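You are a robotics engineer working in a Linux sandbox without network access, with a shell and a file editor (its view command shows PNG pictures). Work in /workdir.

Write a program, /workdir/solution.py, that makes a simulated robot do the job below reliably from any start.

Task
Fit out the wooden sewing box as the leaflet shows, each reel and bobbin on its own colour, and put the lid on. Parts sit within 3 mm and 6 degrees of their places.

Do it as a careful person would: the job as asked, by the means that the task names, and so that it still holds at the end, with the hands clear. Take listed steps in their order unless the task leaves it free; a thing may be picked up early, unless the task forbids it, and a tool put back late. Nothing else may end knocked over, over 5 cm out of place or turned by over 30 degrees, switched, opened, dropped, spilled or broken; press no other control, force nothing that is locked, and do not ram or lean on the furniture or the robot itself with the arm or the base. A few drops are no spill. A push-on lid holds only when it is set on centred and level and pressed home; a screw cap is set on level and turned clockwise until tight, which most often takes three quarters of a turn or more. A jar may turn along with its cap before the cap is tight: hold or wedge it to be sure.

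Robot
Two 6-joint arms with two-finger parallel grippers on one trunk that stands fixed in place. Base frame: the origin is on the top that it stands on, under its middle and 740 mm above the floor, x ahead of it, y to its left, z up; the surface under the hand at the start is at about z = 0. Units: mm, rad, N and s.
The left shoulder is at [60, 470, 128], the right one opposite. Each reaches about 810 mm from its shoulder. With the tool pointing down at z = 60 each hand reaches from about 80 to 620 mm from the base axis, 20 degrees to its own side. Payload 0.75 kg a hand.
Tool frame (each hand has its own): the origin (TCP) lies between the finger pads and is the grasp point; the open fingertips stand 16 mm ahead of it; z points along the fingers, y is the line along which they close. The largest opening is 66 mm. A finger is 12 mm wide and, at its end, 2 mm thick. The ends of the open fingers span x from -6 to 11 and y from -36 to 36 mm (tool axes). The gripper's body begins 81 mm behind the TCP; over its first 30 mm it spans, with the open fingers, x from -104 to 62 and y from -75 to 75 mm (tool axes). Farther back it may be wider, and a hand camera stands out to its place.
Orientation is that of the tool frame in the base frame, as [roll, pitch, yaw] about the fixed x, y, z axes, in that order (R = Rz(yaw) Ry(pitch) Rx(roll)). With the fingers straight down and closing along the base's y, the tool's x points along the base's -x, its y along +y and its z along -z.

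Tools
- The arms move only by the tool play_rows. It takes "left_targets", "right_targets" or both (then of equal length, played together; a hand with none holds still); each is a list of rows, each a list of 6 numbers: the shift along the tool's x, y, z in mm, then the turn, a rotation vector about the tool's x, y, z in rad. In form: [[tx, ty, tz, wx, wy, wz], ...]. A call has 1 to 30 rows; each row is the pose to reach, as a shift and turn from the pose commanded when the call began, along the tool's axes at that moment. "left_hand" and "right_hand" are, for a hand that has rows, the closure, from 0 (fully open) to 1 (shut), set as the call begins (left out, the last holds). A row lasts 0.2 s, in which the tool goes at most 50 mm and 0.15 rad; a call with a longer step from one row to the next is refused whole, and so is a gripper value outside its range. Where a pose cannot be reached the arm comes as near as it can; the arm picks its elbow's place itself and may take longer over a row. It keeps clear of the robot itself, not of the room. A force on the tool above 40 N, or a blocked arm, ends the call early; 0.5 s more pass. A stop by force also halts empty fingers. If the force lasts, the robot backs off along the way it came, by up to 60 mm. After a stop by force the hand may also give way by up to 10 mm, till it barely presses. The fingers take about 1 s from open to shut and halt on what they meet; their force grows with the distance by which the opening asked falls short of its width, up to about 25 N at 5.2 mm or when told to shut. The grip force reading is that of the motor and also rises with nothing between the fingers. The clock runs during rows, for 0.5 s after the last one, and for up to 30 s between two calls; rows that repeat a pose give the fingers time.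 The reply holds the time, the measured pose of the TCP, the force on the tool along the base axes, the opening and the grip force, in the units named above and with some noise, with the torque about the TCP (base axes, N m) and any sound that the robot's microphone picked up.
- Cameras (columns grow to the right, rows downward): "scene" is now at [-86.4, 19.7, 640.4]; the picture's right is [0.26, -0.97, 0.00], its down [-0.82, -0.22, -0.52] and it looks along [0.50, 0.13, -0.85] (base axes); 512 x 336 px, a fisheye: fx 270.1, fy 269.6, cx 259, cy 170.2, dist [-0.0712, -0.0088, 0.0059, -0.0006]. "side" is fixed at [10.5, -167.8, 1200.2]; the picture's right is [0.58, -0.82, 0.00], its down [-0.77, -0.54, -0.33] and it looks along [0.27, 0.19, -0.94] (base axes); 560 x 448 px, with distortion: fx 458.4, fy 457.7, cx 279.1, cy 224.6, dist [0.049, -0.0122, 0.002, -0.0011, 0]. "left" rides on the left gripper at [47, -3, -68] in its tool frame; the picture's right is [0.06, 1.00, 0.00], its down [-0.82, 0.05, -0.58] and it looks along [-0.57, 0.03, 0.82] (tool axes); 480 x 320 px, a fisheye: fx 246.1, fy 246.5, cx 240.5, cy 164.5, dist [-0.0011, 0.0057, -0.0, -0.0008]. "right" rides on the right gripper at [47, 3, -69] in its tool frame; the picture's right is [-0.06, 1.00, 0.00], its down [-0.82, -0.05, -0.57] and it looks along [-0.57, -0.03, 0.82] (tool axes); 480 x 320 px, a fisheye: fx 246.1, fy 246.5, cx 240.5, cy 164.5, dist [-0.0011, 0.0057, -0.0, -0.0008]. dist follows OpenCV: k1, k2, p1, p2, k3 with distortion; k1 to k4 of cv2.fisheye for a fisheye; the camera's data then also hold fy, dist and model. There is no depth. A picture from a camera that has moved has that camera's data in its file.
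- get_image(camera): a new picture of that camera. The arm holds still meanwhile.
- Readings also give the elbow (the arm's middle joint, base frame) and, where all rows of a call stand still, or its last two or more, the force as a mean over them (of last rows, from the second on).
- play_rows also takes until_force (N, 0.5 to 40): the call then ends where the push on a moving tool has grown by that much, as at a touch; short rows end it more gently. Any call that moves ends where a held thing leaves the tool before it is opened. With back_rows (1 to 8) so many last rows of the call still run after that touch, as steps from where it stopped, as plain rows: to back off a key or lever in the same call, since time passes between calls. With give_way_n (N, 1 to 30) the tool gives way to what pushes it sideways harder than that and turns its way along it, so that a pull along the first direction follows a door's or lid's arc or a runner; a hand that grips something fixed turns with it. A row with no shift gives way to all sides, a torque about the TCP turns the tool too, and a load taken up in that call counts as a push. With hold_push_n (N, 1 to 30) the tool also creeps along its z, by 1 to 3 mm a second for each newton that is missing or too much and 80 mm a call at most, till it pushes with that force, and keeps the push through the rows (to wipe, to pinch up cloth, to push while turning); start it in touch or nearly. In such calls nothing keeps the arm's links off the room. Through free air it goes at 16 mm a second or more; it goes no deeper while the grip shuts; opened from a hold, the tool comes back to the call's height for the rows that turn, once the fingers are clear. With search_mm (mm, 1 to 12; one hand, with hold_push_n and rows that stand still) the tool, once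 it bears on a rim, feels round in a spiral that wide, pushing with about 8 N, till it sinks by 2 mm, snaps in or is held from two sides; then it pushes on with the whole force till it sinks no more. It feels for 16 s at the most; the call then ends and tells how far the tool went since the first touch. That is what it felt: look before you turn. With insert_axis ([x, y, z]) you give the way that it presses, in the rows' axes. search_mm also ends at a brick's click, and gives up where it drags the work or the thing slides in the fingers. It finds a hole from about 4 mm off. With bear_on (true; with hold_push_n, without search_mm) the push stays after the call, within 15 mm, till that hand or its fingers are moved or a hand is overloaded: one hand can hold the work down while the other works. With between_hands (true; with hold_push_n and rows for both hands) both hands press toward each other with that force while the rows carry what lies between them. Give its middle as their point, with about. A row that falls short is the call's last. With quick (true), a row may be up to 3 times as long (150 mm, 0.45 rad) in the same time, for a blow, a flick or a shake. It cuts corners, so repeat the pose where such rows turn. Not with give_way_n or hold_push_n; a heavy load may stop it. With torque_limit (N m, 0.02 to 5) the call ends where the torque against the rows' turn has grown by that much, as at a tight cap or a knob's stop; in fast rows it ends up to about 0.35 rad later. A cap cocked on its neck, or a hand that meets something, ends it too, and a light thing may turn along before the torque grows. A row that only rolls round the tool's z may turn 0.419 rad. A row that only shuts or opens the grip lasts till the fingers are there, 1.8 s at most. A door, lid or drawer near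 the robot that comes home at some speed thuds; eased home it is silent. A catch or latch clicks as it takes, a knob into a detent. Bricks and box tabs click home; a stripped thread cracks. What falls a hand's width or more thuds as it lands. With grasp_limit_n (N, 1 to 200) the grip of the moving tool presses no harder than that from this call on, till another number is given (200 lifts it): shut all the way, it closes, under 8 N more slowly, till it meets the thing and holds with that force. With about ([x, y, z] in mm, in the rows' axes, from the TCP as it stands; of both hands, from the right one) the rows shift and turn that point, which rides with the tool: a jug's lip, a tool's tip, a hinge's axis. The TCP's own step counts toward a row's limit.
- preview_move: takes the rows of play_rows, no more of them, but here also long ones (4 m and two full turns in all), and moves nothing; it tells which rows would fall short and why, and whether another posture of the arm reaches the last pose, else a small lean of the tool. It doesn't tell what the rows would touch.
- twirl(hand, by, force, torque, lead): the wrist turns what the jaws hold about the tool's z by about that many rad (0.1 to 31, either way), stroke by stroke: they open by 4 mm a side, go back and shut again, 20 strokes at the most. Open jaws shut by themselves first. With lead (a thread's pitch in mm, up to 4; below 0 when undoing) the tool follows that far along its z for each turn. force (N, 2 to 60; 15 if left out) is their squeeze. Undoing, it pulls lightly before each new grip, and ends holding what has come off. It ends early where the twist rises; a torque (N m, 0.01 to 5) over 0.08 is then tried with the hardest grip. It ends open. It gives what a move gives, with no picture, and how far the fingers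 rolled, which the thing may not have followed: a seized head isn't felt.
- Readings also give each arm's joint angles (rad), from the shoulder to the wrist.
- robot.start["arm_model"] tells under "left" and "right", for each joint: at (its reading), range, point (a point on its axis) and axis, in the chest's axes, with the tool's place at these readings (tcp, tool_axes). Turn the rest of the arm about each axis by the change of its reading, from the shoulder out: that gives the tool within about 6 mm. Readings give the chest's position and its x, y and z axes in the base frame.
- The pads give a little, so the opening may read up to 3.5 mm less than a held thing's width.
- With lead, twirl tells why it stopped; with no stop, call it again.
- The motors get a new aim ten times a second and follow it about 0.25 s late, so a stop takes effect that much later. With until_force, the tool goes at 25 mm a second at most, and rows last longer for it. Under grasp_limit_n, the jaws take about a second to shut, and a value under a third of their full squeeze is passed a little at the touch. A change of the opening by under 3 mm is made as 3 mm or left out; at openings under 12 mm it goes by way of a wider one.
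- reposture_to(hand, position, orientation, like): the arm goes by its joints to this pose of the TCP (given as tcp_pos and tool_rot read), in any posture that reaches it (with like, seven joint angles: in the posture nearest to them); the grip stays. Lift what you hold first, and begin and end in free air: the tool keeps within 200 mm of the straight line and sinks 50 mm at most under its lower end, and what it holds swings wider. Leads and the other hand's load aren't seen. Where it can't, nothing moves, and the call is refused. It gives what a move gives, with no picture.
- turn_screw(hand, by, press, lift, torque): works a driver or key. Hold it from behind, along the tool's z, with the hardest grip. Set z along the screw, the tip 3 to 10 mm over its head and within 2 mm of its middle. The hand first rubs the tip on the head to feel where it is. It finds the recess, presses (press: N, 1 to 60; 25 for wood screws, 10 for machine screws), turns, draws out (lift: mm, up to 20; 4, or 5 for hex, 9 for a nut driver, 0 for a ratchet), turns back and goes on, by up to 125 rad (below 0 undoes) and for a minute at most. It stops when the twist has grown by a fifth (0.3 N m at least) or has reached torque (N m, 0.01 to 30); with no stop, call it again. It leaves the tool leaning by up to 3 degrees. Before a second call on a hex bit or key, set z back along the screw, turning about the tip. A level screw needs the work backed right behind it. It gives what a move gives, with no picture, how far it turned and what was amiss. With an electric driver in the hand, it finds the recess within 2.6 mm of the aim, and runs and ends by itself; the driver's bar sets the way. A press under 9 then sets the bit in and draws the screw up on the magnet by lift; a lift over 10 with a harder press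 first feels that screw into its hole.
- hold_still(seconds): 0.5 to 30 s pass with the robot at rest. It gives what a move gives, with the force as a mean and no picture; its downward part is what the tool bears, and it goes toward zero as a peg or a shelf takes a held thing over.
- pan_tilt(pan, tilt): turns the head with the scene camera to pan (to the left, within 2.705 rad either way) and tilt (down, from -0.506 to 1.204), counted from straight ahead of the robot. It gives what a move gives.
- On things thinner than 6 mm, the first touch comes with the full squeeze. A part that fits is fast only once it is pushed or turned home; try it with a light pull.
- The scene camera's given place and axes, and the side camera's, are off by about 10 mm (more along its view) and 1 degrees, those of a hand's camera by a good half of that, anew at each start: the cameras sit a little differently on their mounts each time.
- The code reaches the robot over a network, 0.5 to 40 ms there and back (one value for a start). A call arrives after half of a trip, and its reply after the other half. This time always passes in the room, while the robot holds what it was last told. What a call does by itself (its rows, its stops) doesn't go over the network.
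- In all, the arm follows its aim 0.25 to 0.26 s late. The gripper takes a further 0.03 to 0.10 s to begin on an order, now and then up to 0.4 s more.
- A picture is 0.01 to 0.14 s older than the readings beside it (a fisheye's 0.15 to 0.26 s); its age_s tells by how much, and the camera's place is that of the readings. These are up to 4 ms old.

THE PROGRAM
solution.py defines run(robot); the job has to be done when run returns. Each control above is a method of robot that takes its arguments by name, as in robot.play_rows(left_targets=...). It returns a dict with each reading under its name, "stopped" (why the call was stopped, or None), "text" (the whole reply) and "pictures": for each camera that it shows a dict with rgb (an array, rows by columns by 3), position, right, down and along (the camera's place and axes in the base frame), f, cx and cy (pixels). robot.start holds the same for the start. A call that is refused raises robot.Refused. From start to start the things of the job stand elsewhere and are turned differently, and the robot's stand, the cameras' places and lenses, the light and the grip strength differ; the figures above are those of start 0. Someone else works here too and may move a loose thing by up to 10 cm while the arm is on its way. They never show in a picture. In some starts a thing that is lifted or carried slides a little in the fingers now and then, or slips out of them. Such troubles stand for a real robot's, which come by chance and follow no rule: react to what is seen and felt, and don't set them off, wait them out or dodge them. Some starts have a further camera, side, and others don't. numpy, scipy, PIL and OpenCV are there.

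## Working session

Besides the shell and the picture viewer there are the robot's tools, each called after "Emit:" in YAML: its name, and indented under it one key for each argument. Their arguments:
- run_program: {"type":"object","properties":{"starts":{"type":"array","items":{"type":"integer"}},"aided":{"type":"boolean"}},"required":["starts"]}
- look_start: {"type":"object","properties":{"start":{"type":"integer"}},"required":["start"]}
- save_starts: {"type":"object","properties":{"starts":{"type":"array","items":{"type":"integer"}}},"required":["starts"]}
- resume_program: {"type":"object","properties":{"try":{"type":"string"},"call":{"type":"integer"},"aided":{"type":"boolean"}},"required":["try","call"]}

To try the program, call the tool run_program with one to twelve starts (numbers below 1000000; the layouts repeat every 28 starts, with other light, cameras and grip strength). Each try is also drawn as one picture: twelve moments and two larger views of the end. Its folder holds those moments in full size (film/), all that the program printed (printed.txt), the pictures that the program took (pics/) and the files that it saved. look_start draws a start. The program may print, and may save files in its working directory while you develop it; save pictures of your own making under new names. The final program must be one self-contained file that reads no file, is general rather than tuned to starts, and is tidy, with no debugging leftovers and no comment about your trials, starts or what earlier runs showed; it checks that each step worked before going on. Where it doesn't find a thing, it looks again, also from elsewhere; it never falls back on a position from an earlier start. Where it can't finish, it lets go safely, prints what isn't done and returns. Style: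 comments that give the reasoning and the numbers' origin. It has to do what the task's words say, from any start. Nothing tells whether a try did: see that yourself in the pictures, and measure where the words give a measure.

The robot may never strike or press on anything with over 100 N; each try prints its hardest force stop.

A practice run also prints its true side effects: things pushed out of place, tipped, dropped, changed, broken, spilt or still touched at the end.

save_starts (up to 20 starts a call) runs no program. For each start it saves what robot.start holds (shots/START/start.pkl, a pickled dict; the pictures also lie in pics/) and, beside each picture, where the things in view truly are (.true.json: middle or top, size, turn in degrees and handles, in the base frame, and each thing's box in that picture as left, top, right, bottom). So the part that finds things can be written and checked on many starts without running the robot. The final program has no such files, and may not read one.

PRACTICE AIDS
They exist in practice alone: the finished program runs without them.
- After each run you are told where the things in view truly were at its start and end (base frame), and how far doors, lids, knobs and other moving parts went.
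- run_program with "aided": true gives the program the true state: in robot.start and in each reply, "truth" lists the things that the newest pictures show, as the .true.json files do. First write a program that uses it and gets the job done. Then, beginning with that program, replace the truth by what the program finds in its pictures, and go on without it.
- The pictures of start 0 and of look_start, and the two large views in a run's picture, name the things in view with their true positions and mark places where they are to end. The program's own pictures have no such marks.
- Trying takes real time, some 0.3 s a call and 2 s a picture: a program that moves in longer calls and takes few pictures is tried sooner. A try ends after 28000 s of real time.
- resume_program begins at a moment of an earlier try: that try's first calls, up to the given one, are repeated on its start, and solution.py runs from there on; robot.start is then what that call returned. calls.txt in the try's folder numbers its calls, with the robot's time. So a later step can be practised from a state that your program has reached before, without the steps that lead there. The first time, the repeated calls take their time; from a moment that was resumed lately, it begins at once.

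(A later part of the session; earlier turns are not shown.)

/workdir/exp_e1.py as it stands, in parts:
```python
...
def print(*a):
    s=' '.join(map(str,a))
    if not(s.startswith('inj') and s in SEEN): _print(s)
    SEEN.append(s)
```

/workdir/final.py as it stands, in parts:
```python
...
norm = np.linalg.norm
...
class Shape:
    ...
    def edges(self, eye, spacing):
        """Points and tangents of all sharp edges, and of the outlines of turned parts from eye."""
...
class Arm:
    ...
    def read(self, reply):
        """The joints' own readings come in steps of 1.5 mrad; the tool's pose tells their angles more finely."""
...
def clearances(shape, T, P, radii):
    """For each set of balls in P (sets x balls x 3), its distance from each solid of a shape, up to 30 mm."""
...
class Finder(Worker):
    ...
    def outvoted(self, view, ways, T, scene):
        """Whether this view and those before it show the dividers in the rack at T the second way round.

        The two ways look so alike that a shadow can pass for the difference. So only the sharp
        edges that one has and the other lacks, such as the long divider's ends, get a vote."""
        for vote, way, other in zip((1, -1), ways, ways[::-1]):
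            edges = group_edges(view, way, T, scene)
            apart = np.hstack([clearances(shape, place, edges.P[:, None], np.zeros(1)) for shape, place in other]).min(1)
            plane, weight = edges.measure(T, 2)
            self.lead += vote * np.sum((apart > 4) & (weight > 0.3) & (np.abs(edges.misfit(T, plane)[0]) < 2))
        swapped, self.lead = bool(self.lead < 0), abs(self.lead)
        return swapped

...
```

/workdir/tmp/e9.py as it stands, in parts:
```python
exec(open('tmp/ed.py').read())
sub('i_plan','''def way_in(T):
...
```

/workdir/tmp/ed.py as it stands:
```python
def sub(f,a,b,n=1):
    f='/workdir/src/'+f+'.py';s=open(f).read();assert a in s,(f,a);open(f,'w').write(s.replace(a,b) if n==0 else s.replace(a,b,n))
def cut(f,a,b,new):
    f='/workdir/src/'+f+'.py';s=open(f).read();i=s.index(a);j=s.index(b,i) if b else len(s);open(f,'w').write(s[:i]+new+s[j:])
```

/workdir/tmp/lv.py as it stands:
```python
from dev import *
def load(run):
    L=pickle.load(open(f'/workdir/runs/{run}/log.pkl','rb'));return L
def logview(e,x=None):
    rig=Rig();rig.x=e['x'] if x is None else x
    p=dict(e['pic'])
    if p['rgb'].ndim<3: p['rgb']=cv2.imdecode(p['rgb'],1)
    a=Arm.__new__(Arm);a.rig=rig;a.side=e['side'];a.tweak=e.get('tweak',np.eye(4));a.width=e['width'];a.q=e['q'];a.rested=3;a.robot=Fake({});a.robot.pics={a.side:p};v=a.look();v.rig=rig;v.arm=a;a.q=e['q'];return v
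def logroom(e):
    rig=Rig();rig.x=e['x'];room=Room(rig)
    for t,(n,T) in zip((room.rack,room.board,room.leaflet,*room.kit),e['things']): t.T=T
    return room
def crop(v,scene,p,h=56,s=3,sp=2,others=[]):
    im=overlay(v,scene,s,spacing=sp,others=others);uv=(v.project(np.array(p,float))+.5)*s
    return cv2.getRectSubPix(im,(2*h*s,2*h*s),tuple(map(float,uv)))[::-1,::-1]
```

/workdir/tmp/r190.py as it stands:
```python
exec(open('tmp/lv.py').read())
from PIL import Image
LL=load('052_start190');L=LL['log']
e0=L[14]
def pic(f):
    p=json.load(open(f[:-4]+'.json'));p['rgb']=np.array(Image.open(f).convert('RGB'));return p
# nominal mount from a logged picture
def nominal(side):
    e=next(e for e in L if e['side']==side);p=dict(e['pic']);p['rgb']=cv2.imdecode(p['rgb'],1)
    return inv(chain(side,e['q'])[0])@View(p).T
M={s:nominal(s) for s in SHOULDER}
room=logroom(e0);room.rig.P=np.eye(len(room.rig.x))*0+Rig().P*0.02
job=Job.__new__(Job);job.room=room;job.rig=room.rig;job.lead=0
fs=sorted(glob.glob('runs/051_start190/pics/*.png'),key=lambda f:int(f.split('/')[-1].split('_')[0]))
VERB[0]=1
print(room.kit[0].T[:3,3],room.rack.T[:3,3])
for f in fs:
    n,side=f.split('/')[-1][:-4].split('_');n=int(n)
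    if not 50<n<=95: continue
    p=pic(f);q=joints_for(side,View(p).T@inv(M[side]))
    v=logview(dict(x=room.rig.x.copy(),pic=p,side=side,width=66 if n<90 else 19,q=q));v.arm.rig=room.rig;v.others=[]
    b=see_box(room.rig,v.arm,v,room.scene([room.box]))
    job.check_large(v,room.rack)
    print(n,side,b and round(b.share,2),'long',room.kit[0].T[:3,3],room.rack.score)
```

```bash
cd /workdir && cat > tmp/x.py <<'EOF'
exec(open('tmp/ed.py').read())
sub('k_find','''            apart = np.hstack([clearances(shape, place, edges.P[:, None], np.zeros(1)) for shape, place in other]).min(1)
''','''            apart = np.hstack([clearances(*thing, edges.P[:, None], np.zeros(1)) for thing in other]).min(1)
''')
EOF
./py tmp/x.py; ./py tmp/r190.py | tail -1; ./mkfinal; python tmp/lint.py 2>&1; cp final.py solution.py
cat > tmp/mv.py <<'EOF'
import pickle,glob,numpy as np,collections
C=collections.Counter();n=0
for f in sorted(glob.glob('runs/0[2345]*/log.pkl')):
    try: LL=pickle.load(open(f,'rb'));L=LL['log']
    except Exception: continue
    if not L or 'held' not in L[0]: continue
    n+=1
    def key(tr):
        d={};k=0
        for t in tr or []:
            if t['name']!='short divider': d[t['name']]=np.array(t['centre'])
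        return d
    p=key(LL['start'].get('truth'));done=set()
    for i,e in enumerate(L):
        if e['held']: done.add(e['held'])
        for k,c in key(e['truth']).items():
            s=k.replace(' cotton','').replace(' plastic','').replace('round ','').replace('silver ','')
            if s not in done and k in p and np.linalg.norm(c-p[k])>15:
                done.add(s);C[s]+=1
                if 'box' in k or 'divider' in k or 'bobbin' in k: print(f.split('/')[1],i,k,p[k],c,e['tag'])
print(n,C)
EOF
python tmp/mv.py
```

```text
95 right 0.9 long [ 350.36 -260.88    8.  ] 0.9375
2839 final.py
0
unused def run

026_start17 82 wooden sewing box [228.  48.  34.] [234.  34.  34.] short divider
026_start4 70 wooden sewing box [278.  44.  34.] [279.  49.  51.] long divider
032_start10 27 long divider [ 332. -251.   30.] [ 327. -290.    8.] fallen
033_start3 132 green plastic bobbin [354. 335.  21.] [352. 335.  92.] thimble
033_start5 33 wooden sewing box [272.   1.  34.] [275.   4.  70.] long divider
033_start6 23 long divider [ 320. -301.   30.] [ 324. -333.   16.] long divider
034_start96 123 wooden sewing box [378.  55.  34.] [363.  58.  34.] short divider
034_start98 119 wooden sewing box [262.  41.  34.] [277.  40.  34.] short divider
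036_start113 77 wooden sewing box [326.  56.  34.] [329.  74.  34.] long divider
042_start159 31 long divider [ 376. -211.   30.] [ 367. -210.   43.] long divider
141 Counter({'thimble': 10, 'tape measure': 8, 'green reel': 7, 'wooden sewing box': 6, 'yellow reel': 5, 'pincushion': 4, 'long divider': 3, 'blue reel': 2, 'green bobbin': 1, 'red reel': 1})
python3.13: No module named pyflakes
```

Emit:
run_program:
  starts: [218]

```text
start 218: the program ran to its end; ended at 1211 s after 1207 calls; force stops 0; side effects: none; picture: runs/053_start218/film.png
truly, at the start (base frame, mm): wooden sewing box middle [320.0, -35.0, 34.0], turned -12.0 degrees; long divider middle [360.0, -257.0, 30.0], turned 1.0 degrees; short divider middle [359.0, -225.0, 30.0], turned 1.0 degrees; short divider middle [358.0, -194.0, 30.0], turned 1.0 degrees; red cotton reel middle [455.0, 152.0, 14.0], turned -134.0 degrees; red plastic bobbin middle [354.0, 215.0, 21.0], turned -90.0 degrees; blue cotton reel middle [141.0, 309.0, 22.0], turned -176.0 degrees; blue plastic bobbin middle [354.0, 395.0, 21.0], turned -90.0 degrees; green cotton reel middle [187.0, 174.0, 22.0], turned -96.0 degrees; green plastic bobbin middle [354.0, 335.0, 21.0], turned -90.0 degrees; yellow cotton reel middle [546.0, 409.0, 22.0], turned 56.0 degrees; yellow plastic bobbin middle [354.0, 275.0, 21.0], turned -90.0 degrees; pincushion middle [230.0, 488.0, 18.0], turned -115.0 degrees; round tape measure middle [298.0, 231.0, 19.0], turned -96.0 degrees; silver thimble middle [342.0, 151.0, 11.0], turned -42.0 degrees; needle case middle [548.0, 314.0, 25.0], turned 67.0 degrees
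truly, at the end (base frame, mm): wooden sewing box middle [320.0, -35.0, 34.0], turned -12.0 degrees; long divider middle [320.0, -35.0, 32.0], turned 168.0 degrees; short divider middle [363.0, -44.0, 32.0], turned 78.0 degrees; short divider middle [276.0, -26.0, 32.0], turned 78.0 degrees; red cotton reel middle [223.0, 30.0, 32.0], turned -47.0 degrees; red plastic bobbin middle [314.0, 31.0, 44.0], turned -159.0 degrees; blue cotton reel middle [435.0, -14.0, 32.0], turned -10.0 degrees; blue plastic bobbin middle [343.0, -15.0, 44.0], turned -145.0 degrees; green cotton reel middle [395.0, -6.0, 32.0], turned 42.0 degrees; green plastic bobbin middle [306.0, -7.0, 44.0], turned -88.0 degrees; yellow cotton reel middle [262.0, 22.0, 32.0], turned 52.0 degrees; yellow plastic bobbin middle [351.0, 23.0, 44.0], turned -178.0 degrees; pincushion middle [223.0, -60.0, 28.0], turned 71.0 degrees; round tape measure middle [397.0, -96.0, 21.0], turned 163.0 degrees; silver thimble middle [292.0, -73.0, 41.0], turned -1.0 degrees; needle case middle [330.0, -82.0, 35.0], turned 24.0 degrees
the green reel has been moved
The box is fitted out and its lid is on.
```

```bash
cd /workdir; cp solution.py tmp/solution_053_final.py; cp -r src tmp/src_053; cmp solution.py final.py; wc -l solution.py; cat tmp/end050.py; cat tmp/end044.py | head -60; ls tries 2>/dev/null | tail -5; ls
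```

```text
2839 solution.py
import sys; sys.path.insert(0,'tmp')
from end044 import check
D={
230:[(263,-11,-91),(262,-10,89),(261,-55,179),(263,33,-1),(309,97),(326,7),(304,-120),(288,-30),(305,-79),(288,8),(308,57),(325,-31),(221,77),(217,-98),(219,11),(219,-30)],
201:[(272,1,-92),(272,1,88),(270,-43,178),(273,45,178),(319,108),(335,18),(312,-108),(296,-19),(313,-68),(297,19),(318,68),(334,-20),(232,89),(224,-85),(229,23),(227,-18)],
258:[(264,-10,-91),(263,-9,89),(262,-54,179),(265,35,-2),(310,97),(327,8),(305,-119),(288,-30),(306,-79),(289,9),(309,57),(326,-31),(221,79),(217,-97),(220,12),(219,-28)],
178:[(320,-34,-172),(320,-34,8),(276,-40,98),(364,-28,98),(433,-63),(347,-94),(219,-92),(305,-61),(259,-87),(342,-56),(394,-68),(310,-99),(403,24),(226,-2),(334,13),(295,7)],
179:[(206,35,93),(206,35,93),(203,80,3),(208,-9,-177),(168,-75),(144,13),(156,141),(180,53),(158,101),(182,15),(165,-35),(142,51),(255,-50),(244,127),(251,17),(249,57)],
180:[(373,63,-79),(373,63,-79),(381,20,-169),(365,107,11),(397,178),(432,93),(436,-35),(401,49),(429,4),(394,86),(404,139),(438,56),(314,140),(346,-32),(326,73),(333,36)],
181:[(218,20,-5),(218,19,-5),(262,15,85),(174,23,85),(114,73),(205,84),(329,54),(238,43),(290,57),(201,46),(154,69),(242,81),(126,-18),(302,-33),(193,-23),(234,-27)],
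182:[(262,42,-82),(262,42,98),(268,-2,-172),(255,86,-172),(290,155),(321,70),(322,-58),(289,27),(315,-19),(284,65),(296,115),(327,33),(204,124),(232,-51),(216,54),(222,16)],
183:[(338,40,-88),(338,40,92),(340,-4,2),(337,84,2),(379,149),(400,61),(385,-67),(363,22),(384,-27),(362,60),(380,110),(402,22),(293,126),(296,-50),(294,58),(295,18)],
184:[(305,16,0),(305,16,0),(349,17,90),(261,16,90),(197,59),(286,80),(413,61),(324,41),(373,60),(286,41),(237,60),(324,79),(216,-28),(394,-28),(285,-28),(326,-27)],
185:[(228,48,26),(228,47,-154),(268,67,116),(188,28,116),(111,39),(182,95),(304,136),(233,79),(269,117),(199,61),(147,57),(216,113),(168,-32),(326,49),(230,-1),(266,18)],
186:[(280,-11,-90),(280,-11,90),(280,-56,0),(280,33,0),(324,97),(343,7),(325,-119),(305,-30),(324,-79),(305,8),(324,57),(343,-30),(237,77),(236,-100),(236,8),(237,-32)],
187:[(325,44,-83),(325,44,98),(331,1,7),(319,87,-173),(355,156),(385,71),(382,-57),(352,28),(377,-18),(347,67),(359,117),(390,34),(272,124),(294,-49),(278,57),(284,18)],
}
check(D)
import numpy as np
# box(x,y,yaw), long(x,y,yaw), s1, s2, rr, rb, br, bb, gr, gb, yr, yb, pin, tape, thimble, needle
D={
166:[(315,11,-96),(314,11,84),(310,-33,-6),(319,55,174),(369,115),(380,24),(348,-101),(337,-10),(352,-61),(341,27),(365,75),(375,-14),(279,103),(262,-72),(272,34),(269,-5)],
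167:[(282,6,87),(282,5,87),(284,50,-3),(280,-39,-3),(233,-100),(218,-11),(243,116),(258,26),(242,76),(256,-12),(235,-61),(220,27),(322,-84),(331,92),(325,-17),(326,23)],
168:[(238,85,-5),(238,85,175),(282,82,85),(195,89,-95),(135,139),(225,150),(350,119),(259,109),(310,123),(222,112),(175,135),(263,147),(145,49),(321,32),(215,44),(254,40)],
169:[(326,56,-92),(325,56,88),(324,12,-2),(327,100,-2),(373,162),(390,74),(366,-53),(350,37),(367,-13),(351,74),(372,123),(388,36),(286,144),(278,-31),(282,78),(282,38)],
170:[(269,54,-147),(268,55,33),(232,31,123),(306,79,123),(383,76),(319,12),(202,-41),(266,23),(236,-20),(298,44),(350,54),(287,-9),(320,138),(171,44),(262,102),(228,79)],
171:[(286,-13,-87),(286,-13,93),(289,-56,3),(284,32,3),(325,97),(348,10),(336,-119),(312,-30),(334,-78),(310,8),(327,58),(350,-28),(239,73),(247,-102),(241,5),(244,-35)],
172:[(278,44,-95),(278,44,85),(274,1,175),(282,88,-5),(331,148),(343,57),(312,-67),(300,23),(315,-27),(304,61),(327,108),(339,20),(242,136),(226,-39),(236,69),(232,29)],
173:[(272,1,-92),(272,1,88),(270,-43,178),(274,45,178),(320,107),(336,18),(312,-108),(296,-18),(314,-68),(298,19),(318,68),(335,-20),(233,89),(224,-85),(229,22),(228,-18)],
174:[(262,-10,-91),(263,-10,89),(261,-54,179),(263,34,-1),(308,97),(325,8),(304,-119),(287,-29),(305,-79),(288,9),(308,57),(325,-30),(222,78),(217,-97),(220,11),(218,-30)],
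175:[(192,-8,-84),(191,-8,96),(196,-52,-174),(187,36,-174),(225,103),(252,17),(247,-111),(218,-24),(242,-71),(215,13),(228,64),(256,-21),(138,75),(156,-100),(145,9),(150,-33)],
176:[(229,61,170),(229,61,-10),(185,69,-100),(272,54,80),(328,-1),(236,-4),(115,37),(206,40),(154,30),(243,33),(288,6),(199,3),(322,88),(150,119),(257,101),(218,107)],
177:[(243,7,33),(243,7,32),(281,30,122),(206,-17,122),(129,-14),(193,50),(311,101),(246,38),(277,80),(213,18),(162,7),(226,70),(194,-77),(342,17),(250,-42),(283,-20)],
}
names='long s1 s2 rr rb br bb gr gb yr yb pin tape thimble needle'.split()
seat=dict(long=(0,0),rr=(-108,44),yr=(-68,44),gr=(68,44),br=(108,44),rb=(-19,63),yb=(19,63),gb=(-19,25),bb=(19,25),tape=(88,-44),pin=(-88,-44),needle=(20,-44),thimble=(-20,-44))
def check(D):
  for s,v in D.items():
    bx,by,yaw=v[0]
    P=np.array([p[:2] for p in v[1:]],float)
    def local(bx,by,yaw):
        c,n=np.cos(np.radians(yaw)),np.sin(np.radians(yaw))
        return (P-[bx,by])@np.array([[c,-n],[n,c]])
    L=local(bx,by,yaw)
    T=np.array([seat[k] if k in seat else (44*np.sign(L[i,0]),0) for i,k in enumerate(names)],float)
    e=np.hypot(*(L-T).T)
    # the box pose is rounded to 1 mm / 1 deg: refine it inside its rounding from the post-held parts
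    best=None
    held=[i for i,k in enumerate(names) if k in('rr','yr','gr','br','rb','yb','gb','bb','s1','s2','long')]
    for dx in np.linspace(-.5,.5,5):
      for dy in np.linspace(-.5,.5,5):
        for da in np.linspace(-.5,.5,11):
            r=np.hypot(*(local(bx+dx,by+dy,yaw+da)-T).T)
            q=(r[held]**2).sum()
            if best is None or q<best[0]: best=(q,r)
    r=best[1]
    ang=[abs((v[1][2]-yaw+90)%180-90)]+[abs((v[k][2]-yaw)%180-90) for k in (2,3)]
    print(s,'raw worst %.1f (%s)'%(e.max(),names[e.argmax()]),' refined worst %.1f (%s)'%(r.max(),names[r.argmax()]),' pin %.1f tape %.1f'%(r[11],r[12]),' divider angles',ang, 'short sides',np.sign(L[1,0])*np.sign(L[2,0]))
if __name__=='__main__': check(D)
__pycache__
build
common.py
dev.py
devhead.py
devtail.py
exp1.py
exp2.py
exp3.py
exp4.py
exp40.py
exp5.py
exp6.py
exp7.py
exp8.py
exp_d1.py
exp_d2.py
exp_e1.py
exp_inject.py
exp_map.py
exp_open.py
exp_prev.py
exp_roll.py
exp_x.py
explib.py
explib2.py
final.py
head.txt
mkfinal
pics
py
runs
shots
solution.py
src
start0
tmp
```

Emit:
run_program:
  starts: [225,227,228,210,215,246,203,204,205,206,207,208]

```text
start 225: the program ran to its end; ended at 1060 s after 1048 calls; force stops 0; side effects: none; picture: runs/054_start225/film.png
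truly, at the start (base frame, mm): wooden sewing box middle [326.0, 56.0, 34.0], turned -92.0 degrees; long divider middle [348.0, -200.0, 30.0], turned -16.0 degrees; short divider middle [357.0, -169.0, 30.0], turned -16.0 degrees; short divider middle [365.0, -139.0, 30.0], turned -16.0 degrees; red cotton reel middle [514.0, 368.0, 22.0], turned 116.0 degrees; red plastic bobbin middle [354.0, 265.0, 21.0], turned -90.0 degrees; blue cotton reel middle [476.0, 44.0, 22.0], turned -44.0 degrees; blue plastic bobbin middle [354.0, 445.0, 21.0], turned -90.0 degrees; green cotton reel middle [218.0, 501.0, 22.0], turned -79.0 degrees; green plastic bobbin middle [354.0, 385.0, 21.0], turned -90.0 degrees; yellow cotton reel middle [555.0, 301.0, 22.0], turned 9.0 degrees; yellow plastic bobbin middle [354.0, 325.0, 21.0], turned -90.0 degrees; pincushion middle [222.0, 400.0, 22.0], turned 59.0 degrees; round tape measure middle [108.0, 178.0, 11.0], turned 139.0 degrees; silver thimble middle [392.0, 332.0, 19.0], turned 41.0 degrees; needle case middle [192.0, 212.0, 25.0], turned -151.0 degrees
truly, at the end (base frame, mm): wooden sewing box middle [326.0, 56.0, 34.0], turned -92.0 degrees; long divider middle [326.0, 57.0, 32.0], turned 88.0 degrees; short divider middle [324.0, 12.0, 32.0], turned -2.0 degrees; short divider middle [327.0, 100.0, 32.0], turned -2.0 degrees; red cotton reel middle [374.0, 163.0, 32.0], turned 40.0 degrees; red plastic bobbin middle [389.0, 74.0, 44.0], turned -52.0 degrees; blue cotton reel middle [367.0, -52.0, 32.0], turned -16.0 degrees; blue plastic bobbin middle [351.0, 37.0, 44.0], turned -167.0 degrees; green cotton reel middle [369.0, -13.0, 32.0], turned -80.0 degrees; green plastic bobbin middle [351.0, 75.0, 44.0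], turned -166.0 degrees; yellow cotton reel middle [372.0, 123.0, 32.0], turned 8.0 degrees; yellow plastic bobbin middle [388.0, 35.0, 44.0], turned 89.0 degrees; pincushion middle [286.0, 144.0, 28.0], turned 38.0 degrees; round tape measure middle [279.0, -30.0, 21.0], turned 168.0 degrees; silver thimble middle [282.0, 77.0, 41.0], turned -35.0 degrees; needle case middle [281.0, 37.0, 35.0], turned 164.0 degrees
The box is fitted out and its lid is on.

start 227: the program ran to its end; ended at 1305 s after 1191 calls; force stops 0; side effects: none; picture: runs/054_start227/film.png
truly, at the start (base frame, mm): wooden sewing box middle [286.0, -12.0, 34.0], turned -87.0 degrees; long divider middle [327.0, -264.0, 30.0], turned -8.0 degrees; short divider middle [332.0, -233.0, 30.0], turned -8.0 degrees; short divider middle [336.0, -201.0, 30.0], turned -8.0 degrees; red cotton reel middle [209.0, 469.0, 22.0], turned 5.0 degrees; red plastic bobbin middle [354.0, 215.0, 21.0], turned -90.0 degrees; blue cotton reel middle [109.0, 115.0, 22.0], turned -70.0 degrees; blue plastic bobbin middle [354.0, 395.0, 21.0], turned -90.0 degrees; green cotton reel middle [604.0, 291.0, 22.0], turned 30.0 degrees; green plastic bobbin middle [354.0, 335.0, 21.0], turned -90.0 degrees; yellow cotton reel middle [490.0, 356.0, 22.0], turned -84.0 degrees; yellow plastic bobbin middle [354.0, 275.0, 21.0], turned -90.0 degrees; pincushion middle [57.0, 198.0, 18.0], turned -68.0 degrees; round tape measure middle [272.0, 184.0, 19.0], turned 103.0 degrees; silver thimble middle [382.0, 153.0, 9.0], turned -29.0 degrees; needle case middle [181.0, 374.0, 25.0], turned -39.0 degrees
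truly, at the end (base frame, mm): wooden sewing box middle [286.0, -12.0, 34.0], turned -87.0 degrees; long divider middle [286.0, -12.0, 32.0], turned 93.0 degrees; short divider middle [288.0, -55.0, 32.0], turned 3.0 degrees; short divider middle [284.0, 32.0, 32.0], turned 3.0 degrees; red cotton reel middle [325.0, 99.0, 32.0], turned -67.0 degrees; red plastic bobbin middle [348.0, 10.0, 44.0], turned 170.0 degrees; blue cotton reel middle [335.0, -117.0, 32.0], turned 9.0 degrees; blue plastic bobbin middle [311.0, -29.0, 44.0], turned 17.0 degrees; green cotton reel middle [333.0, -77.0, 32.0], turned -34.0 degrees; green plastic bobbin middle [310.0, 9.0, 44.0], turned -164.0 degrees; yellow cotton reel middle [327.0, 59.0, 32.0], turned -154.0 degrees; yellow plastic bobbin middle [350.0, -27.0, 44.0], turned -86.0 degrees; pincushion middle [239.0, 74.0, 28.0], turned 76.0 degrees; round tape measure middle [246.0, -103.0, 21.0], turned 29.0 degrees; silver thimble middle [241.0, 5.0, 41.0], turned -129.0 degrees; needle case middle [243.0, -33.0, 35.0], turned 22.0 degrees
the yellow reel has been moved
The box is fitted out and its lid is on.

start 228: the program ran to its end; ended at 1145 s after 1093 calls; force stops 0; side effects: none; picture: runs/054_start228/film.png
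truly, at the start (base frame, mm): wooden sewing box middle [278.0, 44.0, 34.0], turned -95.0 degrees; long divider middle [274.0, -207.0, 30.0], turned -5.0 degrees; short divider middle [277.0, -175.0, 30.0], turned -5.0 degrees; short divider middle [279.0, -143.0, 30.0], turned -5.0 degrees; red cotton reel middle [115.0, 329.0, 22.0], turned -142.0 degrees; red plastic bobbin middle [304.0, 265.0, 21.0], turned -90.0 degrees; blue cotton reel middle [371.0, 232.0, 30.0], turned 73.0 degrees; blue plastic bobbin middle [304.0, 445.0, 21.0], turned -90.0 degrees; green cotton reel middle [195.0, 427.0, 30.0], turned 60.0 degrees; green plastic bobbin middle [304.0, 385.0, 21.0], turned -90.0 degrees; yellow cotton reel middle [291.0, 579.0, 22.0], turned 10.0 degrees; yellow plastic bobbin middle [304.0, 325.0, 21.0], turned -90.0 degrees; pincushion middle [500.0, 316.0, 18.0], turned 139.0 degrees; round tape measure middle [507.0, 483.0, 11.0], turned -140.0 degrees; silver thimble middle [483.0, 410.0, 11.0], turned -72.0 degrees; needle case middle [250.0, 296.0, 33.0], turned -147.0 degrees
truly, at the end (base frame, mm): wooden sewing box middle [278.0, 44.0, 34.0], turned -95.0 degrees; long divider middle [277.0, 44.0, 32.0], turned 85.0 degrees; short divider middle [273.0, 0.0, 32.0], turned 175.0 degrees; short divider middle [282.0, 88.0, 32.0], turned -5.0 degrees; red cotton reel middle [331.0, 148.0, 32.0], turned 152.0 degrees; red plastic bobbin middle [342.0, 58.0, 44.0], turned -18.0 degrees; blue cotton reel middle [312.0, -68.0, 32.0], turned 43.0 degrees; blue plastic bobbin middle [301.0, 23.0, 44.0], turned 173.0 degrees; green cotton reel middle [315.0, -28.0, 32.0], turned 174.0 degrees; green plastic bobbin middle [304.0, 60.0, 44.0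], turned -167.0 degrees; yellow cotton reel middle [328.0, 108.0, 32.0], turned -25.0 degrees; yellow plastic bobbin middle [339.0, 19.0, 44.0], turned -79.0 degrees; pincushion middle [243.0, 136.0, 28.0], turned 20.0 degrees; round tape measure middle [225.0, -40.0, 21.0], turned 77.0 degrees; silver thimble middle [236.0, 67.0, 41.0], turned -152.0 degrees; needle case middle [232.0, 28.0, 35.0], turned 134.0 degrees
The box is fitted out and its lid is on.

start 210: the program ran to its end; ended at 1335 s after 1288 calls; force stops 0; side effects: none; picture: runs/054_start210/film.png
truly, at the start (base frame, mm): wooden sewing box middle [262.0, 41.0, 34.0], turned -82.0 degrees; long divider middle [364.0, -207.0, 30.0], turned 0.0 degrees; short divider middle [364.0, -175.0, 30.0], turned 0.0 degrees; short divider middle [364.0, -143.0, 30.0], turned 0.0 degrees; red cotton reel middle [557.0, 317.0, 22.0], turned 7.0 degrees; red plastic bobbin middle [336.0, 285.0, 21.0], turned -90.0 degrees; blue cotton reel middle [462.0, 363.0, 14.0], turned 89.0 degrees; blue plastic bobbin middle [334.0, 465.0, 21.0], turned -90.0 degrees; green cotton reel middle [346.0, 556.0, 22.0], turned -73.0 degrees; green plastic bobbin middle [335.0, 405.0, 21.0], turned -90.0 degrees; yellow cotton reel middle [427.0, 162.0, 22.0], turned -140.0 degrees; yellow plastic bobbin middle [335.0, 345.0, 21.0], turned -90.0 degrees; pincushion middle [268.0, 520.0, 21.0], turned 76.0 degrees; round tape measure middle [216.0, 282.0, 18.0], turned -91.0 degrees; silver thimble middle [230.0, 394.0, 19.0], turned -14.0 degrees; needle case middle [177.0, 223.0, 25.0], turned -38.0 degrees
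truly, at the end (base frame, mm): wooden sewing box middle [262.0, 41.0, 34.0], turned -82.0 degrees; long divider middle [262.0, 41.0, 32.0], turned 98.0 degrees; short divider middle [268.0, -3.0, 32.0], turned -172.0 degrees; short divider middle [256.0, 84.0, 32.0], turned -172.0 degrees; red cotton reel middle [290.0, 154.0, 32.0], turned 23.0 degrees; red plastic bobbin middle [321.0, 69.0, 44.0], turned -46.0 degrees; blue cotton reel middle [321.0, -60.0, 32.0], turned -66.0 degrees; blue plastic bobbin middle [290.0, 26.0, 44.0], turned -159.0 degrees; green cotton reel middle [316.0, -20.0, 32.0], turned 177.0 degrees; green plastic bobbin middle [284.0, 64.0, 44.0], turned -145.0 degrees; yellow cotton reel middle [296.0, 115.0, 32.0], turned -177.0 degrees; yellow plastic bobbin middle [327.0, 32.0, 44.0], turned -47.0 degrees; pincushion middle [205.0, 121.0, 28.0], turned -161.0 degrees; round tape measure middle [231.0, -52.0, 21.0], turned -124.0 degrees; silver thimble middle [216.0, 53.0, 41.0], turned -127.0 degrees; needle case middle [222.0, 14.0, 35.0], turned -58.0 degrees
stopped in row 5 (right hand): the held thing left the tool; the commanded pose is now the measured one
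the blue reel has been moved
The box is fitted out and its lid is on.

start 215: the program ran to its end; ended at 1269 s after 1207 calls; force stops 0; side effects: none; picture: runs/054_start215/film.png
truly, at the start (base frame, mm): wooden sewing box middle [325.0, 44.0, 34.0], turned -83.0 degrees; long divider middle [376.0, -211.0, 30.0], turned -5.0 degrees; short divider middle [379.0, -179.0, 30.0], turned -5.0 degrees; short divider middle [382.0, -147.0, 30.0], turned -5.0 degrees; red cotton reel middle [152.0, 314.0, 22.0], turned 168.0 degrees; red plastic bobbin middle [354.0, 265.0, 21.0], turned -90.0 degrees; blue cotton reel middle [363.0, 551.0, 22.0], turned 125.0 degrees; blue plastic bobbin middle [354.0, 445.0, 21.0], turned -90.0 degrees; green cotton reel middle [122.0, 161.0, 22.0], turned -55.0 degrees; green plastic bobbin middle [354.0, 385.0, 21.0], turned -90.0 degrees; yellow cotton reel middle [480.0, 315.0, 14.0], turned -92.0 degrees; yellow plastic bobbin middle [354.0, 325.0, 21.0], turned -90.0 degrees; pincushion middle [513.0, 443.0, 18.0], turned 122.0 degrees; round tape measure middle [239.0, 568.0, 11.0], turned 36.0 degrees; silver thimble middle [470.0, 158.0, 11.0], turned -85.0 degrees; needle case middle [276.0, 205.0, 9.0], turned 0.0 degrees
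truly, at the end (base frame, mm): wooden sewing box middle [325.0, 44.0, 34.0], turned -83.0 degrees; long divider middle [325.0, 44.0, 32.0], turned 97.0 degrees; short divider middle [331.0, 1.0, 32.0], turned 7.0 degrees; short divider middle [320.0, 87.0, 32.0], turned -173.0 degrees; red cotton reel middle [355.0, 157.0, 32.0], turned -65.0 degrees; red plastic bobbin middle [385.0, 71.0, 44.0], turned -36.0 degrees; blue cotton reel middle [382.0, -57.0, 32.0], turned 28.0 degrees; blue plastic bobbin middle [352.0, 29.0, 44.0], turned 142.0 degrees; green cotton reel middle [377.0, -18.0, 32.0], turned 8.0 degrees; green plastic bobbin middle [347.0, 66.0, 44.0], turned -169.0 degrees; yellow cotton reel middle [360.0, 117.0, 32.0], turned -66.0 degrees; yellow plastic bobbin middle [390.0, 33.0, 44.0], turned 119.0 degrees; pincushion middle [270.0, 124.0, 28.0], turned 90.0 degrees; round tape measure middle [293.0, -48.0, 21.0], turned 151.0 degrees; silver thimble middle [278.0, 58.0, 41.0], turned -108.0 degrees; needle case middle [284.0, 18.0, 35.0], turned 18.0 degrees
the fingers missed the needle case
The box is fitted out and its lid is on.

start 246: the program ran to its end; ended at 1313 s after 1245 calls; force stops 0; side effects: none; picture: runs/054_start246/film.png
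truly, at the start (base frame, mm): wooden sewing box middle [320.0, -35.0, 34.0], turned -12.0 degrees; long divider middle [360.0, -257.0, 30.0], turned 1.0 degrees; short divider middle [359.0, -225.0, 30.0], turned 1.0 degrees; short divider middle [358.0, -194.0, 30.0], turned 1.0 degrees; red cotton reel middle [455.0, 152.0, 14.0], turned -134.0 degrees; red plastic bobbin middle [354.0, 215.0, 21.0], turned -90.0 degrees; blue cotton reel middle [141.0, 309.0, 22.0], turned -176.0 degrees; blue plastic bobbin middle [354.0, 395.0, 21.0], turned -90.0 degrees; green cotton reel middle [187.0, 174.0, 22.0], turned -96.0 degrees; green plastic bobbin middle [354.0, 335.0, 21.0], turned -90.0 degrees; yellow cotton reel middle [546.0, 409.0, 22.0], turned 56.0 degrees; yellow plastic bobbin middle [354.0, 275.0, 21.0], turned -90.0 degrees; pincushion middle [230.0, 488.0, 18.0], turned -115.0 degrees; round tape measure middle [298.0, 231.0, 19.0], turned -96.0 degrees; silver thimble middle [342.0, 151.0, 11.0], turned -42.0 degrees; needle case middle [548.0, 314.0, 25.0], turned 67.0 degrees
truly, at the end (base frame, mm): wooden sewing box middle [319.0, -35.0, 34.0], turned -12.0 degrees; long divider middle [319.0, -35.0, 32.0], turned 169.0 degrees; short divider middle [362.0, -43.0, 32.0], turned 78.0 degrees; short divider middle [276.0, -26.0, 32.0], turned 78.0 degrees; red cotton reel middle [222.0, 30.0, 32.0], turned -135.0 degrees; red plastic bobbin middle [313.0, 30.0, 44.0], turned -147.0 degrees; blue cotton reel middle [434.0, -13.0, 32.0], turned -4.0 degrees; blue plastic bobbin middle [343.0, -14.0, 44.0], turned -133.0 degrees; green cotton reel middle [395.0, -5.0, 32.0], turned -2.0 degrees; green plastic bobbin middle [306.0, -7.0,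 44.0], turned -112.0 degrees; yellow cotton reel middle [262.0, 22.0, 32.0], turned 45.0 degrees; yellow plastic bobbin middle [351.0, 23.0, 44.0], turned -161.0 degrees; pincushion middle [222.0, -60.0, 28.0], turned 71.0 degrees; round tape measure middle [397.0, -95.0, 21.0], turned 158.0 degrees; silver thimble middle [291.0, -73.0, 41.0], turned 6.0 degrees; needle case middle [330.0, -82.0, 35.0], turned 20.0 degrees
the red reel has been moved
the arm was held back
The box is fitted out and its lid is on.

start 203: the program ran to its end; ended at 1297 s after 1194 calls; force stops 0; side effects: none; picture: runs/054_start203/film.png
truly, at the start (base frame, mm): wooden sewing box middle [192.0, -8.0, 34.0], turned -84.0 degrees; long divider middle [416.0, -251.0, 30.0], turned -4.0 degrees; short divider middle [419.0, -219.0, 30.0], turned -4.0 degrees; short divider middle [421.0, -187.0, 30.0], turned -4.0 degrees; red cotton reel middle [145.0, 175.0, 22.0], turned -58.0 degrees; red plastic bobbin middle [359.0, 208.0, 21.0], turned -90.0 degrees; blue cotton reel middle [329.0, 441.0, 22.0], turned -29.0 degrees; blue plastic bobbin middle [357.0, 388.0, 21.0], turned -90.0 degrees; green cotton reel middle [144.0, 327.0, 22.0], turned -166.0 degrees; green plastic bobbin middle [358.0, 328.0, 21.0], turned -90.0 degrees; yellow cotton reel middle [436.0, 14.0, 22.0], turned 79.0 degrees; yellow plastic bobbin middle [358.0, 268.0, 21.0], turned -90.0 degrees; pincushion middle [527.0, 354.0, 18.0], turned -169.0 degrees; round tape measure middle [286.0, 212.0, 19.0], turned -90.0 degrees; silver thimble middle [456.0, 62.0, 11.0], turned -109.0 degrees; needle case middle [212.0, 299.0, 9.0], turned -84.0 degrees
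truly, at the end (base frame, mm): wooden sewing box middle [192.0, -8.0, 34.0], turned -84.0 degrees; long divider middle [192.0, -8.0, 32.0], turned 96.0 degrees; short divider middle [196.0, -52.0, 32.0], turned -174.0 degrees; short divider middle [187.0, 36.0, 32.0], turned -174.0 degrees; red cotton reel middle [224.0, 103.0, 32.0], turned -23.0 degrees; red plastic bobbin middle [252.0, 17.0, 44.0], turned -126.0 degrees; blue cotton reel middle [246.0, -111.0, 32.0], turned -114.0 degrees; blue plastic bobbin middle [218.0, -24.0, 44.0], turned -99.0 degrees; green cotton reel middle [242.0, -72.0, 32.0], turned -72.0 degrees; green plastic bobbin middle [215.0, 13.0, 44.0], turned -97.0 degrees; yellow cotton reel middle [228.0, 64.0, 32.0], turned 56.0 degrees; yellow plastic bobbin middle [256.0, -21.0, 44.0], turned -27.0 degrees; pincushion middle [137.0, 76.0, 28.0], turned -14.0 degrees; round tape measure middle [157.0, -100.0, 21.0], turned -164.0 degrees; silver thimble middle [145.0, 8.0, 41.0], turned 47.0 degrees; needle case middle [149.0, -32.0, 35.0], turned -58.0 degrees
The box is fitted out and its lid is on.

start 204: the program ran to its end; ended at 1089 s after 1051 calls; force stops 0; side effects: none; picture: runs/054_start204/film.png
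truly, at the start (base frame, mm): wooden sewing box middle [229.0, 61.0, 34.0], turned 170.0 degrees; long divider middle [330.0, -205.0, 30.0], turned -12.0 degrees; short divider middle [336.0, -173.0, 30.0], turned -12.0 degrees; short divider middle [343.0, -142.0, 30.0], turned -12.0 degrees; red cotton reel middle [429.0, -24.0, 22.0], turned -79.0 degrees; red plastic bobbin middle [354.0, 265.0, 21.0], turned -90.0 degrees; blue cotton reel middle [577.0, 361.0, 22.0], turned -70.0 degrees; blue plastic bobbin middle [354.0, 445.0, 21.0], turned -90.0 degrees; green cotton reel middle [518.0, 453.0, 22.0], turned -104.0 degrees; green plastic bobbin middle [354.0, 385.0, 21.0], turned -90.0 degrees; yellow cotton reel middle [445.0, 446.0, 30.0], turned -56.0 degrees; yellow plastic bobbin middle [354.0, 325.0, 21.0], turned -90.0 degrees; pincushion middle [273.0, 479.0, 26.0], turned 14.0 degrees; round tape measure middle [258.0, 255.0, 19.0], turned 41.0 degrees; silver thimble middle [167.0, 274.0, 11.0], turned 107.0 degrees; needle case middle [453.0, 106.0, 25.0], turned 26.0 degrees
truly, at the end (base frame, mm): wooden sewing box middle [229.0, 61.0, 34.0], turned 170.0 degrees; long divider middle [229.0, 61.0, 32.0], turned -10.0 degrees; short divider middle [186.0, 70.0, 32.0], turned -100.0 degrees; short divider middle [273.0, 54.0, 32.0], turned 80.0 degrees; red cotton reel middle [327.0, -1.0, 32.0], turned -150.0 degrees; red plastic bobbin middle [236.0, -4.0, 44.0], turned -131.0 degrees; blue cotton reel middle [115.0, 37.0, 32.0], turned 135.0 degrees; blue plastic bobbin middle [206.0, 41.0, 44.0], turned 169.0 degrees; green cotton reel middle [154.0, 30.0, 32.0], turned 64.0 degrees; green plastic bobbin middle [243.0, 34.0, 44.0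], turned -94.0 degrees; yellow cotton reel middle [288.0, 7.0, 32.0], turned -89.0 degrees; yellow plastic bobbin middle [199.0, 3.0, 44.0], turned 137.0 degrees; pincushion middle [323.0, 88.0, 28.0], turned -134.0 degrees; round tape measure middle [151.0, 120.0, 21.0], turned -56.0 degrees; silver thimble middle [257.0, 102.0, 41.0], turned 157.0 degrees; needle case middle [217.0, 108.0, 35.0], turned -92.0 degrees
The box is fitted out and its lid is on.

start 205: the program ran to its end; ended at 1089 s after 1061 calls; force stops 0; side effects: none; picture: runs/054_start205/film.png
truly, at the start (base frame, mm): wooden sewing box middle [241.0, 6.0, 34.0], turned 32.0 degrees; long divider middle [230.0, -263.0, 30.0], turned -12.0 degrees; short divider middle [237.0, -231.0, 30.0], turned -12.0 degrees; short divider middle [243.0, -200.0, 30.0], turned -12.0 degrees; red cotton reel middle [444.0, 360.0, 22.0], turned -31.0 degrees; red plastic bobbin middle [304.0, 215.0, 21.0], turned -90.0 degrees; blue cotton reel middle [128.0, 265.0, 22.0], turned 119.0 degrees; blue plastic bobbin middle [304.0, 395.0, 21.0], turned -90.0 degrees; green cotton reel middle [289.0, 544.0, 22.0], turned -10.0 degrees; green plastic bobbin middle [304.0, 335.0, 21.0], turned -90.0 degrees; yellow cotton reel middle [478.0, 260.0, 22.0], turned -167.0 degrees; yellow plastic bobbin middle [304.0, 275.0, 21.0], turned -90.0 degrees; pincushion middle [224.0, 408.0, 26.0], turned -147.0 degrees; round tape measure middle [198.0, 219.0, 19.0], turned -113.0 degrees; silver thimble middle [390.0, 319.0, 19.0], turned -170.0 degrees; needle case middle [339.0, 525.0, 25.0], turned -2.0 degrees
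truly, at the end (base frame, mm): wooden sewing box middle [243.0, 8.0, 34.0], turned 32.0 degrees; long divider middle [243.0, 8.0, 32.0], turned 32.0 degrees; short divider middle [280.0, 32.0, 32.0], turned 122.0 degrees; short divider middle [206.0, -15.0, 32.0], turned 122.0 degrees; red cotton reel middle [128.0, -12.0, 32.0], turned -178.0 degrees; red plastic bobbin middle [193.0, 51.0, 44.0], turned -94.0 degrees; blue cotton reel middle [311.0, 103.0, 32.0], turned 19.0 degrees; blue plastic bobbin middle [245.0, 40.0, 44.0], turned 156.0 degrees; green cotton reel middle [277.0, 82.0, 32.0], turned 63.0 degrees; green plastic bobbin middle [213.0, 20.0, 44.0], turned -50.0 degrees; yellow cotton reel middle [162.0, 9.0, 32.0], turned 78.0 degrees; yellow plastic bobbin middle [225.0, 72.0, 44.0], turned -109.0 degrees; pincushion middle [192.0, -75.0, 28.0], turned -97.0 degrees; round tape measure middle [341.0, 18.0, 21.0], turned 5.0 degrees; silver thimble middle [249.0, -40.0, 41.0], turned 84.0 degrees; needle case middle [284.0, -18.0, 35.0], turned 104.0 degrees
The box is fitted out and its lid is on.

start 206: the program ran to its end; ended at 1341 s after 1278 calls; force stops 0; side effects: none; picture: runs/054_start206/film.png
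truly, at the start (base frame, mm): wooden sewing box middle [320.0, -34.0, 34.0], turned -172.0 degrees; long divider middle [332.0, -251.0, 30.0], turned -6.0 degrees; short divider middle [335.0, -219.0, 30.0], turned -6.0 degrees; short divider middle [338.0, -188.0, 30.0], turned -6.0 degrees; red cotton reel middle [431.0, 492.0, 22.0], turned 23.0 degrees; red plastic bobbin middle [354.0, 215.0, 21.0], turned -90.0 degrees; blue cotton reel middle [116.0, 103.0, 22.0], turned -158.0 degrees; blue plastic bobbin middle [354.0, 395.0, 21.0], turned -90.0 degrees; green cotton reel middle [346.0, 148.0, 14.0], turned 177.0 degrees; green plastic bobbin middle [354.0, 335.0, 21.0], turned -90.0 degrees; yellow cotton reel middle [456.0, 131.0, 22.0], turned -66.0 degrees; yellow plastic bobbin middle [354.0, 275.0, 21.0], turned -90.0 degrees; pincushion middle [118.0, 219.0, 18.0], turned 105.0 degrees; round tape measure middle [236.0, 411.0, 18.0], turned -129.0 degrees; silver thimble middle [252.0, 262.0, 19.0], turned 93.0 degrees; needle case middle [208.0, 338.0, 9.0], turned -89.0 degrees
truly, at the end (base frame, mm): wooden sewing box middle [319.0, -30.0, 34.0], turned -173.0 degrees; long divider middle [319.0, -30.0, 32.0], turned 7.0 degrees; short divider middle [275.0, -35.0, 32.0], turned 97.0 degrees; short divider middle [363.0, -25.0, 32.0], turned 97.0 degrees; red cotton reel middle [432.0, -60.0, 32.0], turned -35.0 degrees; red plastic bobbin middle [346.0, -89.0, 44.0], turned -99.0 degrees; blue cotton reel middle [218.0, -87.0, 32.0], turned -145.0 degrees; blue plastic bobbin middle [304.0, -57.0, 44.0], turned -171.0 degrees; green cotton reel middle [258.0, -82.0, 32.0], turned 159.0 degrees; green plastic bobbin middle [341.0, -52.0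, 44.0], turned -134.0 degrees; yellow cotton reel middle [392.0, -65.0, 32.0], turned -118.0 degrees; yellow plastic bobbin middle [308.0, -95.0, 44.0], turned -50.0 degrees; pincushion middle [401.0, 27.0, 28.0], turned -29.0 degrees; round tape measure middle [226.0, 3.0, 21.0], turned -26.0 degrees; silver thimble middle [334.0, 17.0, 41.0], turned 68.0 degrees; needle case middle [294.0, 11.0, 35.0], turned -51.0 degrees
The box is fitted out and its lid is on.

start 207: the program ran to its end; ended at 1287 s after 1215 calls; force stops 0; side effects: none; picture: runs/054_start207/film.png
truly, at the start (base frame, mm): wooden sewing box middle [206.0, 35.0, 34.0], turned 93.0 degrees; long divider middle [364.0, -207.0, 30.0], turned 0.0 degrees; short divider middle [364.0, -175.0, 30.0], turned 0.0 degrees; short divider middle [364.0, -143.0, 30.0], turned 0.0 degrees; red cotton reel middle [433.0, 276.0, 30.0], turned 174.0 degrees; red plastic bobbin middle [354.0, 265.0, 21.0], turned -90.0 degrees; blue cotton reel middle [230.0, 550.0, 22.0], turned -35.0 degrees; blue plastic bobbin middle [354.0, 445.0, 21.0], turned -90.0 degrees; green cotton reel middle [387.0, 113.0, 22.0], turned 150.0 degrees; green plastic bobbin middle [354.0, 385.0, 21.0], turned -90.0 degrees; yellow cotton reel middle [414.0, 521.0, 14.0], turned 176.0 degrees; yellow plastic bobbin middle [354.0, 325.0, 21.0], turned -90.0 degrees; pincushion middle [571.0, 372.0, 18.0], turned -89.0 degrees; round tape measure middle [430.0, -30.0, 11.0], turned -165.0 degrees; silver thimble middle [486.0, 208.0, 11.0], turned 167.0 degrees; needle case middle [144.0, 319.0, 25.0], turned 125.0 degrees
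truly, at the end (base frame, mm): wooden sewing box middle [206.0, 35.0, 34.0], turned 93.0 degrees; long divider middle [206.0, 35.0, 32.0], turned 93.0 degrees; short divider middle [203.0, 79.0, 32.0], turned 3.0 degrees; short divider middle [208.0, -9.0, 32.0], turned -177.0 degrees; red cotton reel middle [168.0, -75.0, 32.0], turned 58.0 degrees; red plastic bobbin middle [144.0, 12.0, 44.0], turned -127.0 degrees; blue cotton reel middle [155.0, 141.0, 32.0], turned 151.0 degrees; blue plastic bobbin middle [180.0, 53.0, 44.0], turned 71.0 degrees; green cotton reel middle [158.0, 100.0, 32.0], turned 77.0 degrees; green plastic bobbin middle [181.0, 15.0, 44.0], turned -128.0 degrees; yellow cotton reel middle [166.0, -35.0, 32.0], turned -74.0 degrees; yellow plastic bobbin middle [142.0, 51.0, 44.0], turned 82.0 degrees; pincushion middle [254.0, -50.0, 28.0], turned -56.0 degrees; round tape measure middle [244.0, 126.0, 21.0], turned -71.0 degrees; silver thimble middle [250.0, 19.0, 41.0], turned 126.0 degrees; needle case middle [248.0, 57.0, 35.0], turned -124.0 degrees
The box is fitted out and its lid is on.

start 208: the program ran to its end; ended at 1093 s after 1063 calls; force stops 0; side effects: none; picture: runs/054_start208/film.png
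truly, at the start (base frame, mm): wooden sewing box middle [378.0, 55.0, 34.0], turned -80.0 degrees; long divider middle [252.0, -209.0, 30.0], turned 2.0 degrees; short divider middle [251.0, -177.0, 30.0], turned 2.0 degrees; short divider middle [250.0, -145.0, 30.0], turned 2.0 degrees; red cotton reel middle [136.0, 296.0, 22.0], turned -18.0 degrees; red plastic bobbin middle [354.0, 265.0, 21.0], turned -90.0 degrees; blue cotton reel middle [477.0, 286.0, 22.0], turned -166.0 degrees; blue plastic bobbin middle [354.0, 445.0, 21.0], turned -90.0 degrees; green cotton reel middle [312.0, 388.0, 30.0], turned -17.0 degrees; green plastic bobbin middle [354.0, 385.0, 21.0], turned -90.0 degrees; yellow cotton reel middle [568.0, 481.0, 22.0], turned 117.0 degrees; yellow plastic bobbin middle [354.0, 325.0, 21.0], turned -90.0 degrees; pincushion middle [518.0, 360.0, 18.0], turned 150.0 degrees; round tape measure middle [135.0, 171.0, 11.0], turned 57.0 degrees; silver thimble middle [229.0, 25.0, 11.0], turned 106.0 degrees; needle case middle [203.0, 486.0, 25.0], turned -54.0 degrees
truly, at the end (base frame, mm): wooden sewing box middle [378.0, 55.0, 34.0], turned -80.0 degrees; long divider middle [378.0, 55.0, 32.0], turned -80.0 degrees; short divider middle [385.0, 11.0, 32.0], turned -170.0 degrees; short divider middle [371.0, 98.0, 32.0], turned 10.0 degrees; red cotton reel middle [403.0, 168.0, 32.0], turned -70.0 degrees; red plastic bobbin middle [437.0, 84.0, 44.0], turned 139.0 degrees; blue cotton reel middle [440.0, -44.0, 32.0], turned 164.0 degrees; blue plastic bobbin middle [406.0, 40.0, 44.0], turned 13.0 degrees; green cotton reel middle [433.0, -5.0, 32.0], turned -67.0 degrees; green plastic bobbin middle [400.0, 78.0, 44.0],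 turned -155.0 degrees; yellow cotton reel middle [410.0, 130.0, 32.0], turned 39.0 degrees; yellow plastic bobbin middle [443.0, 47.0, 44.0], turned 131.0 degrees; pincushion middle [319.0, 132.0, 28.0], turned 101.0 degrees; round tape measure middle [350.0, -39.0, 21.0], turned 83.0 degrees; silver thimble middle [330.0, 67.0, 41.0], turned 12.0 degrees; needle case middle [338.0, 28.0, 35.0], turned 15.0 degrees
The box is fitted out and its lid is on.
```

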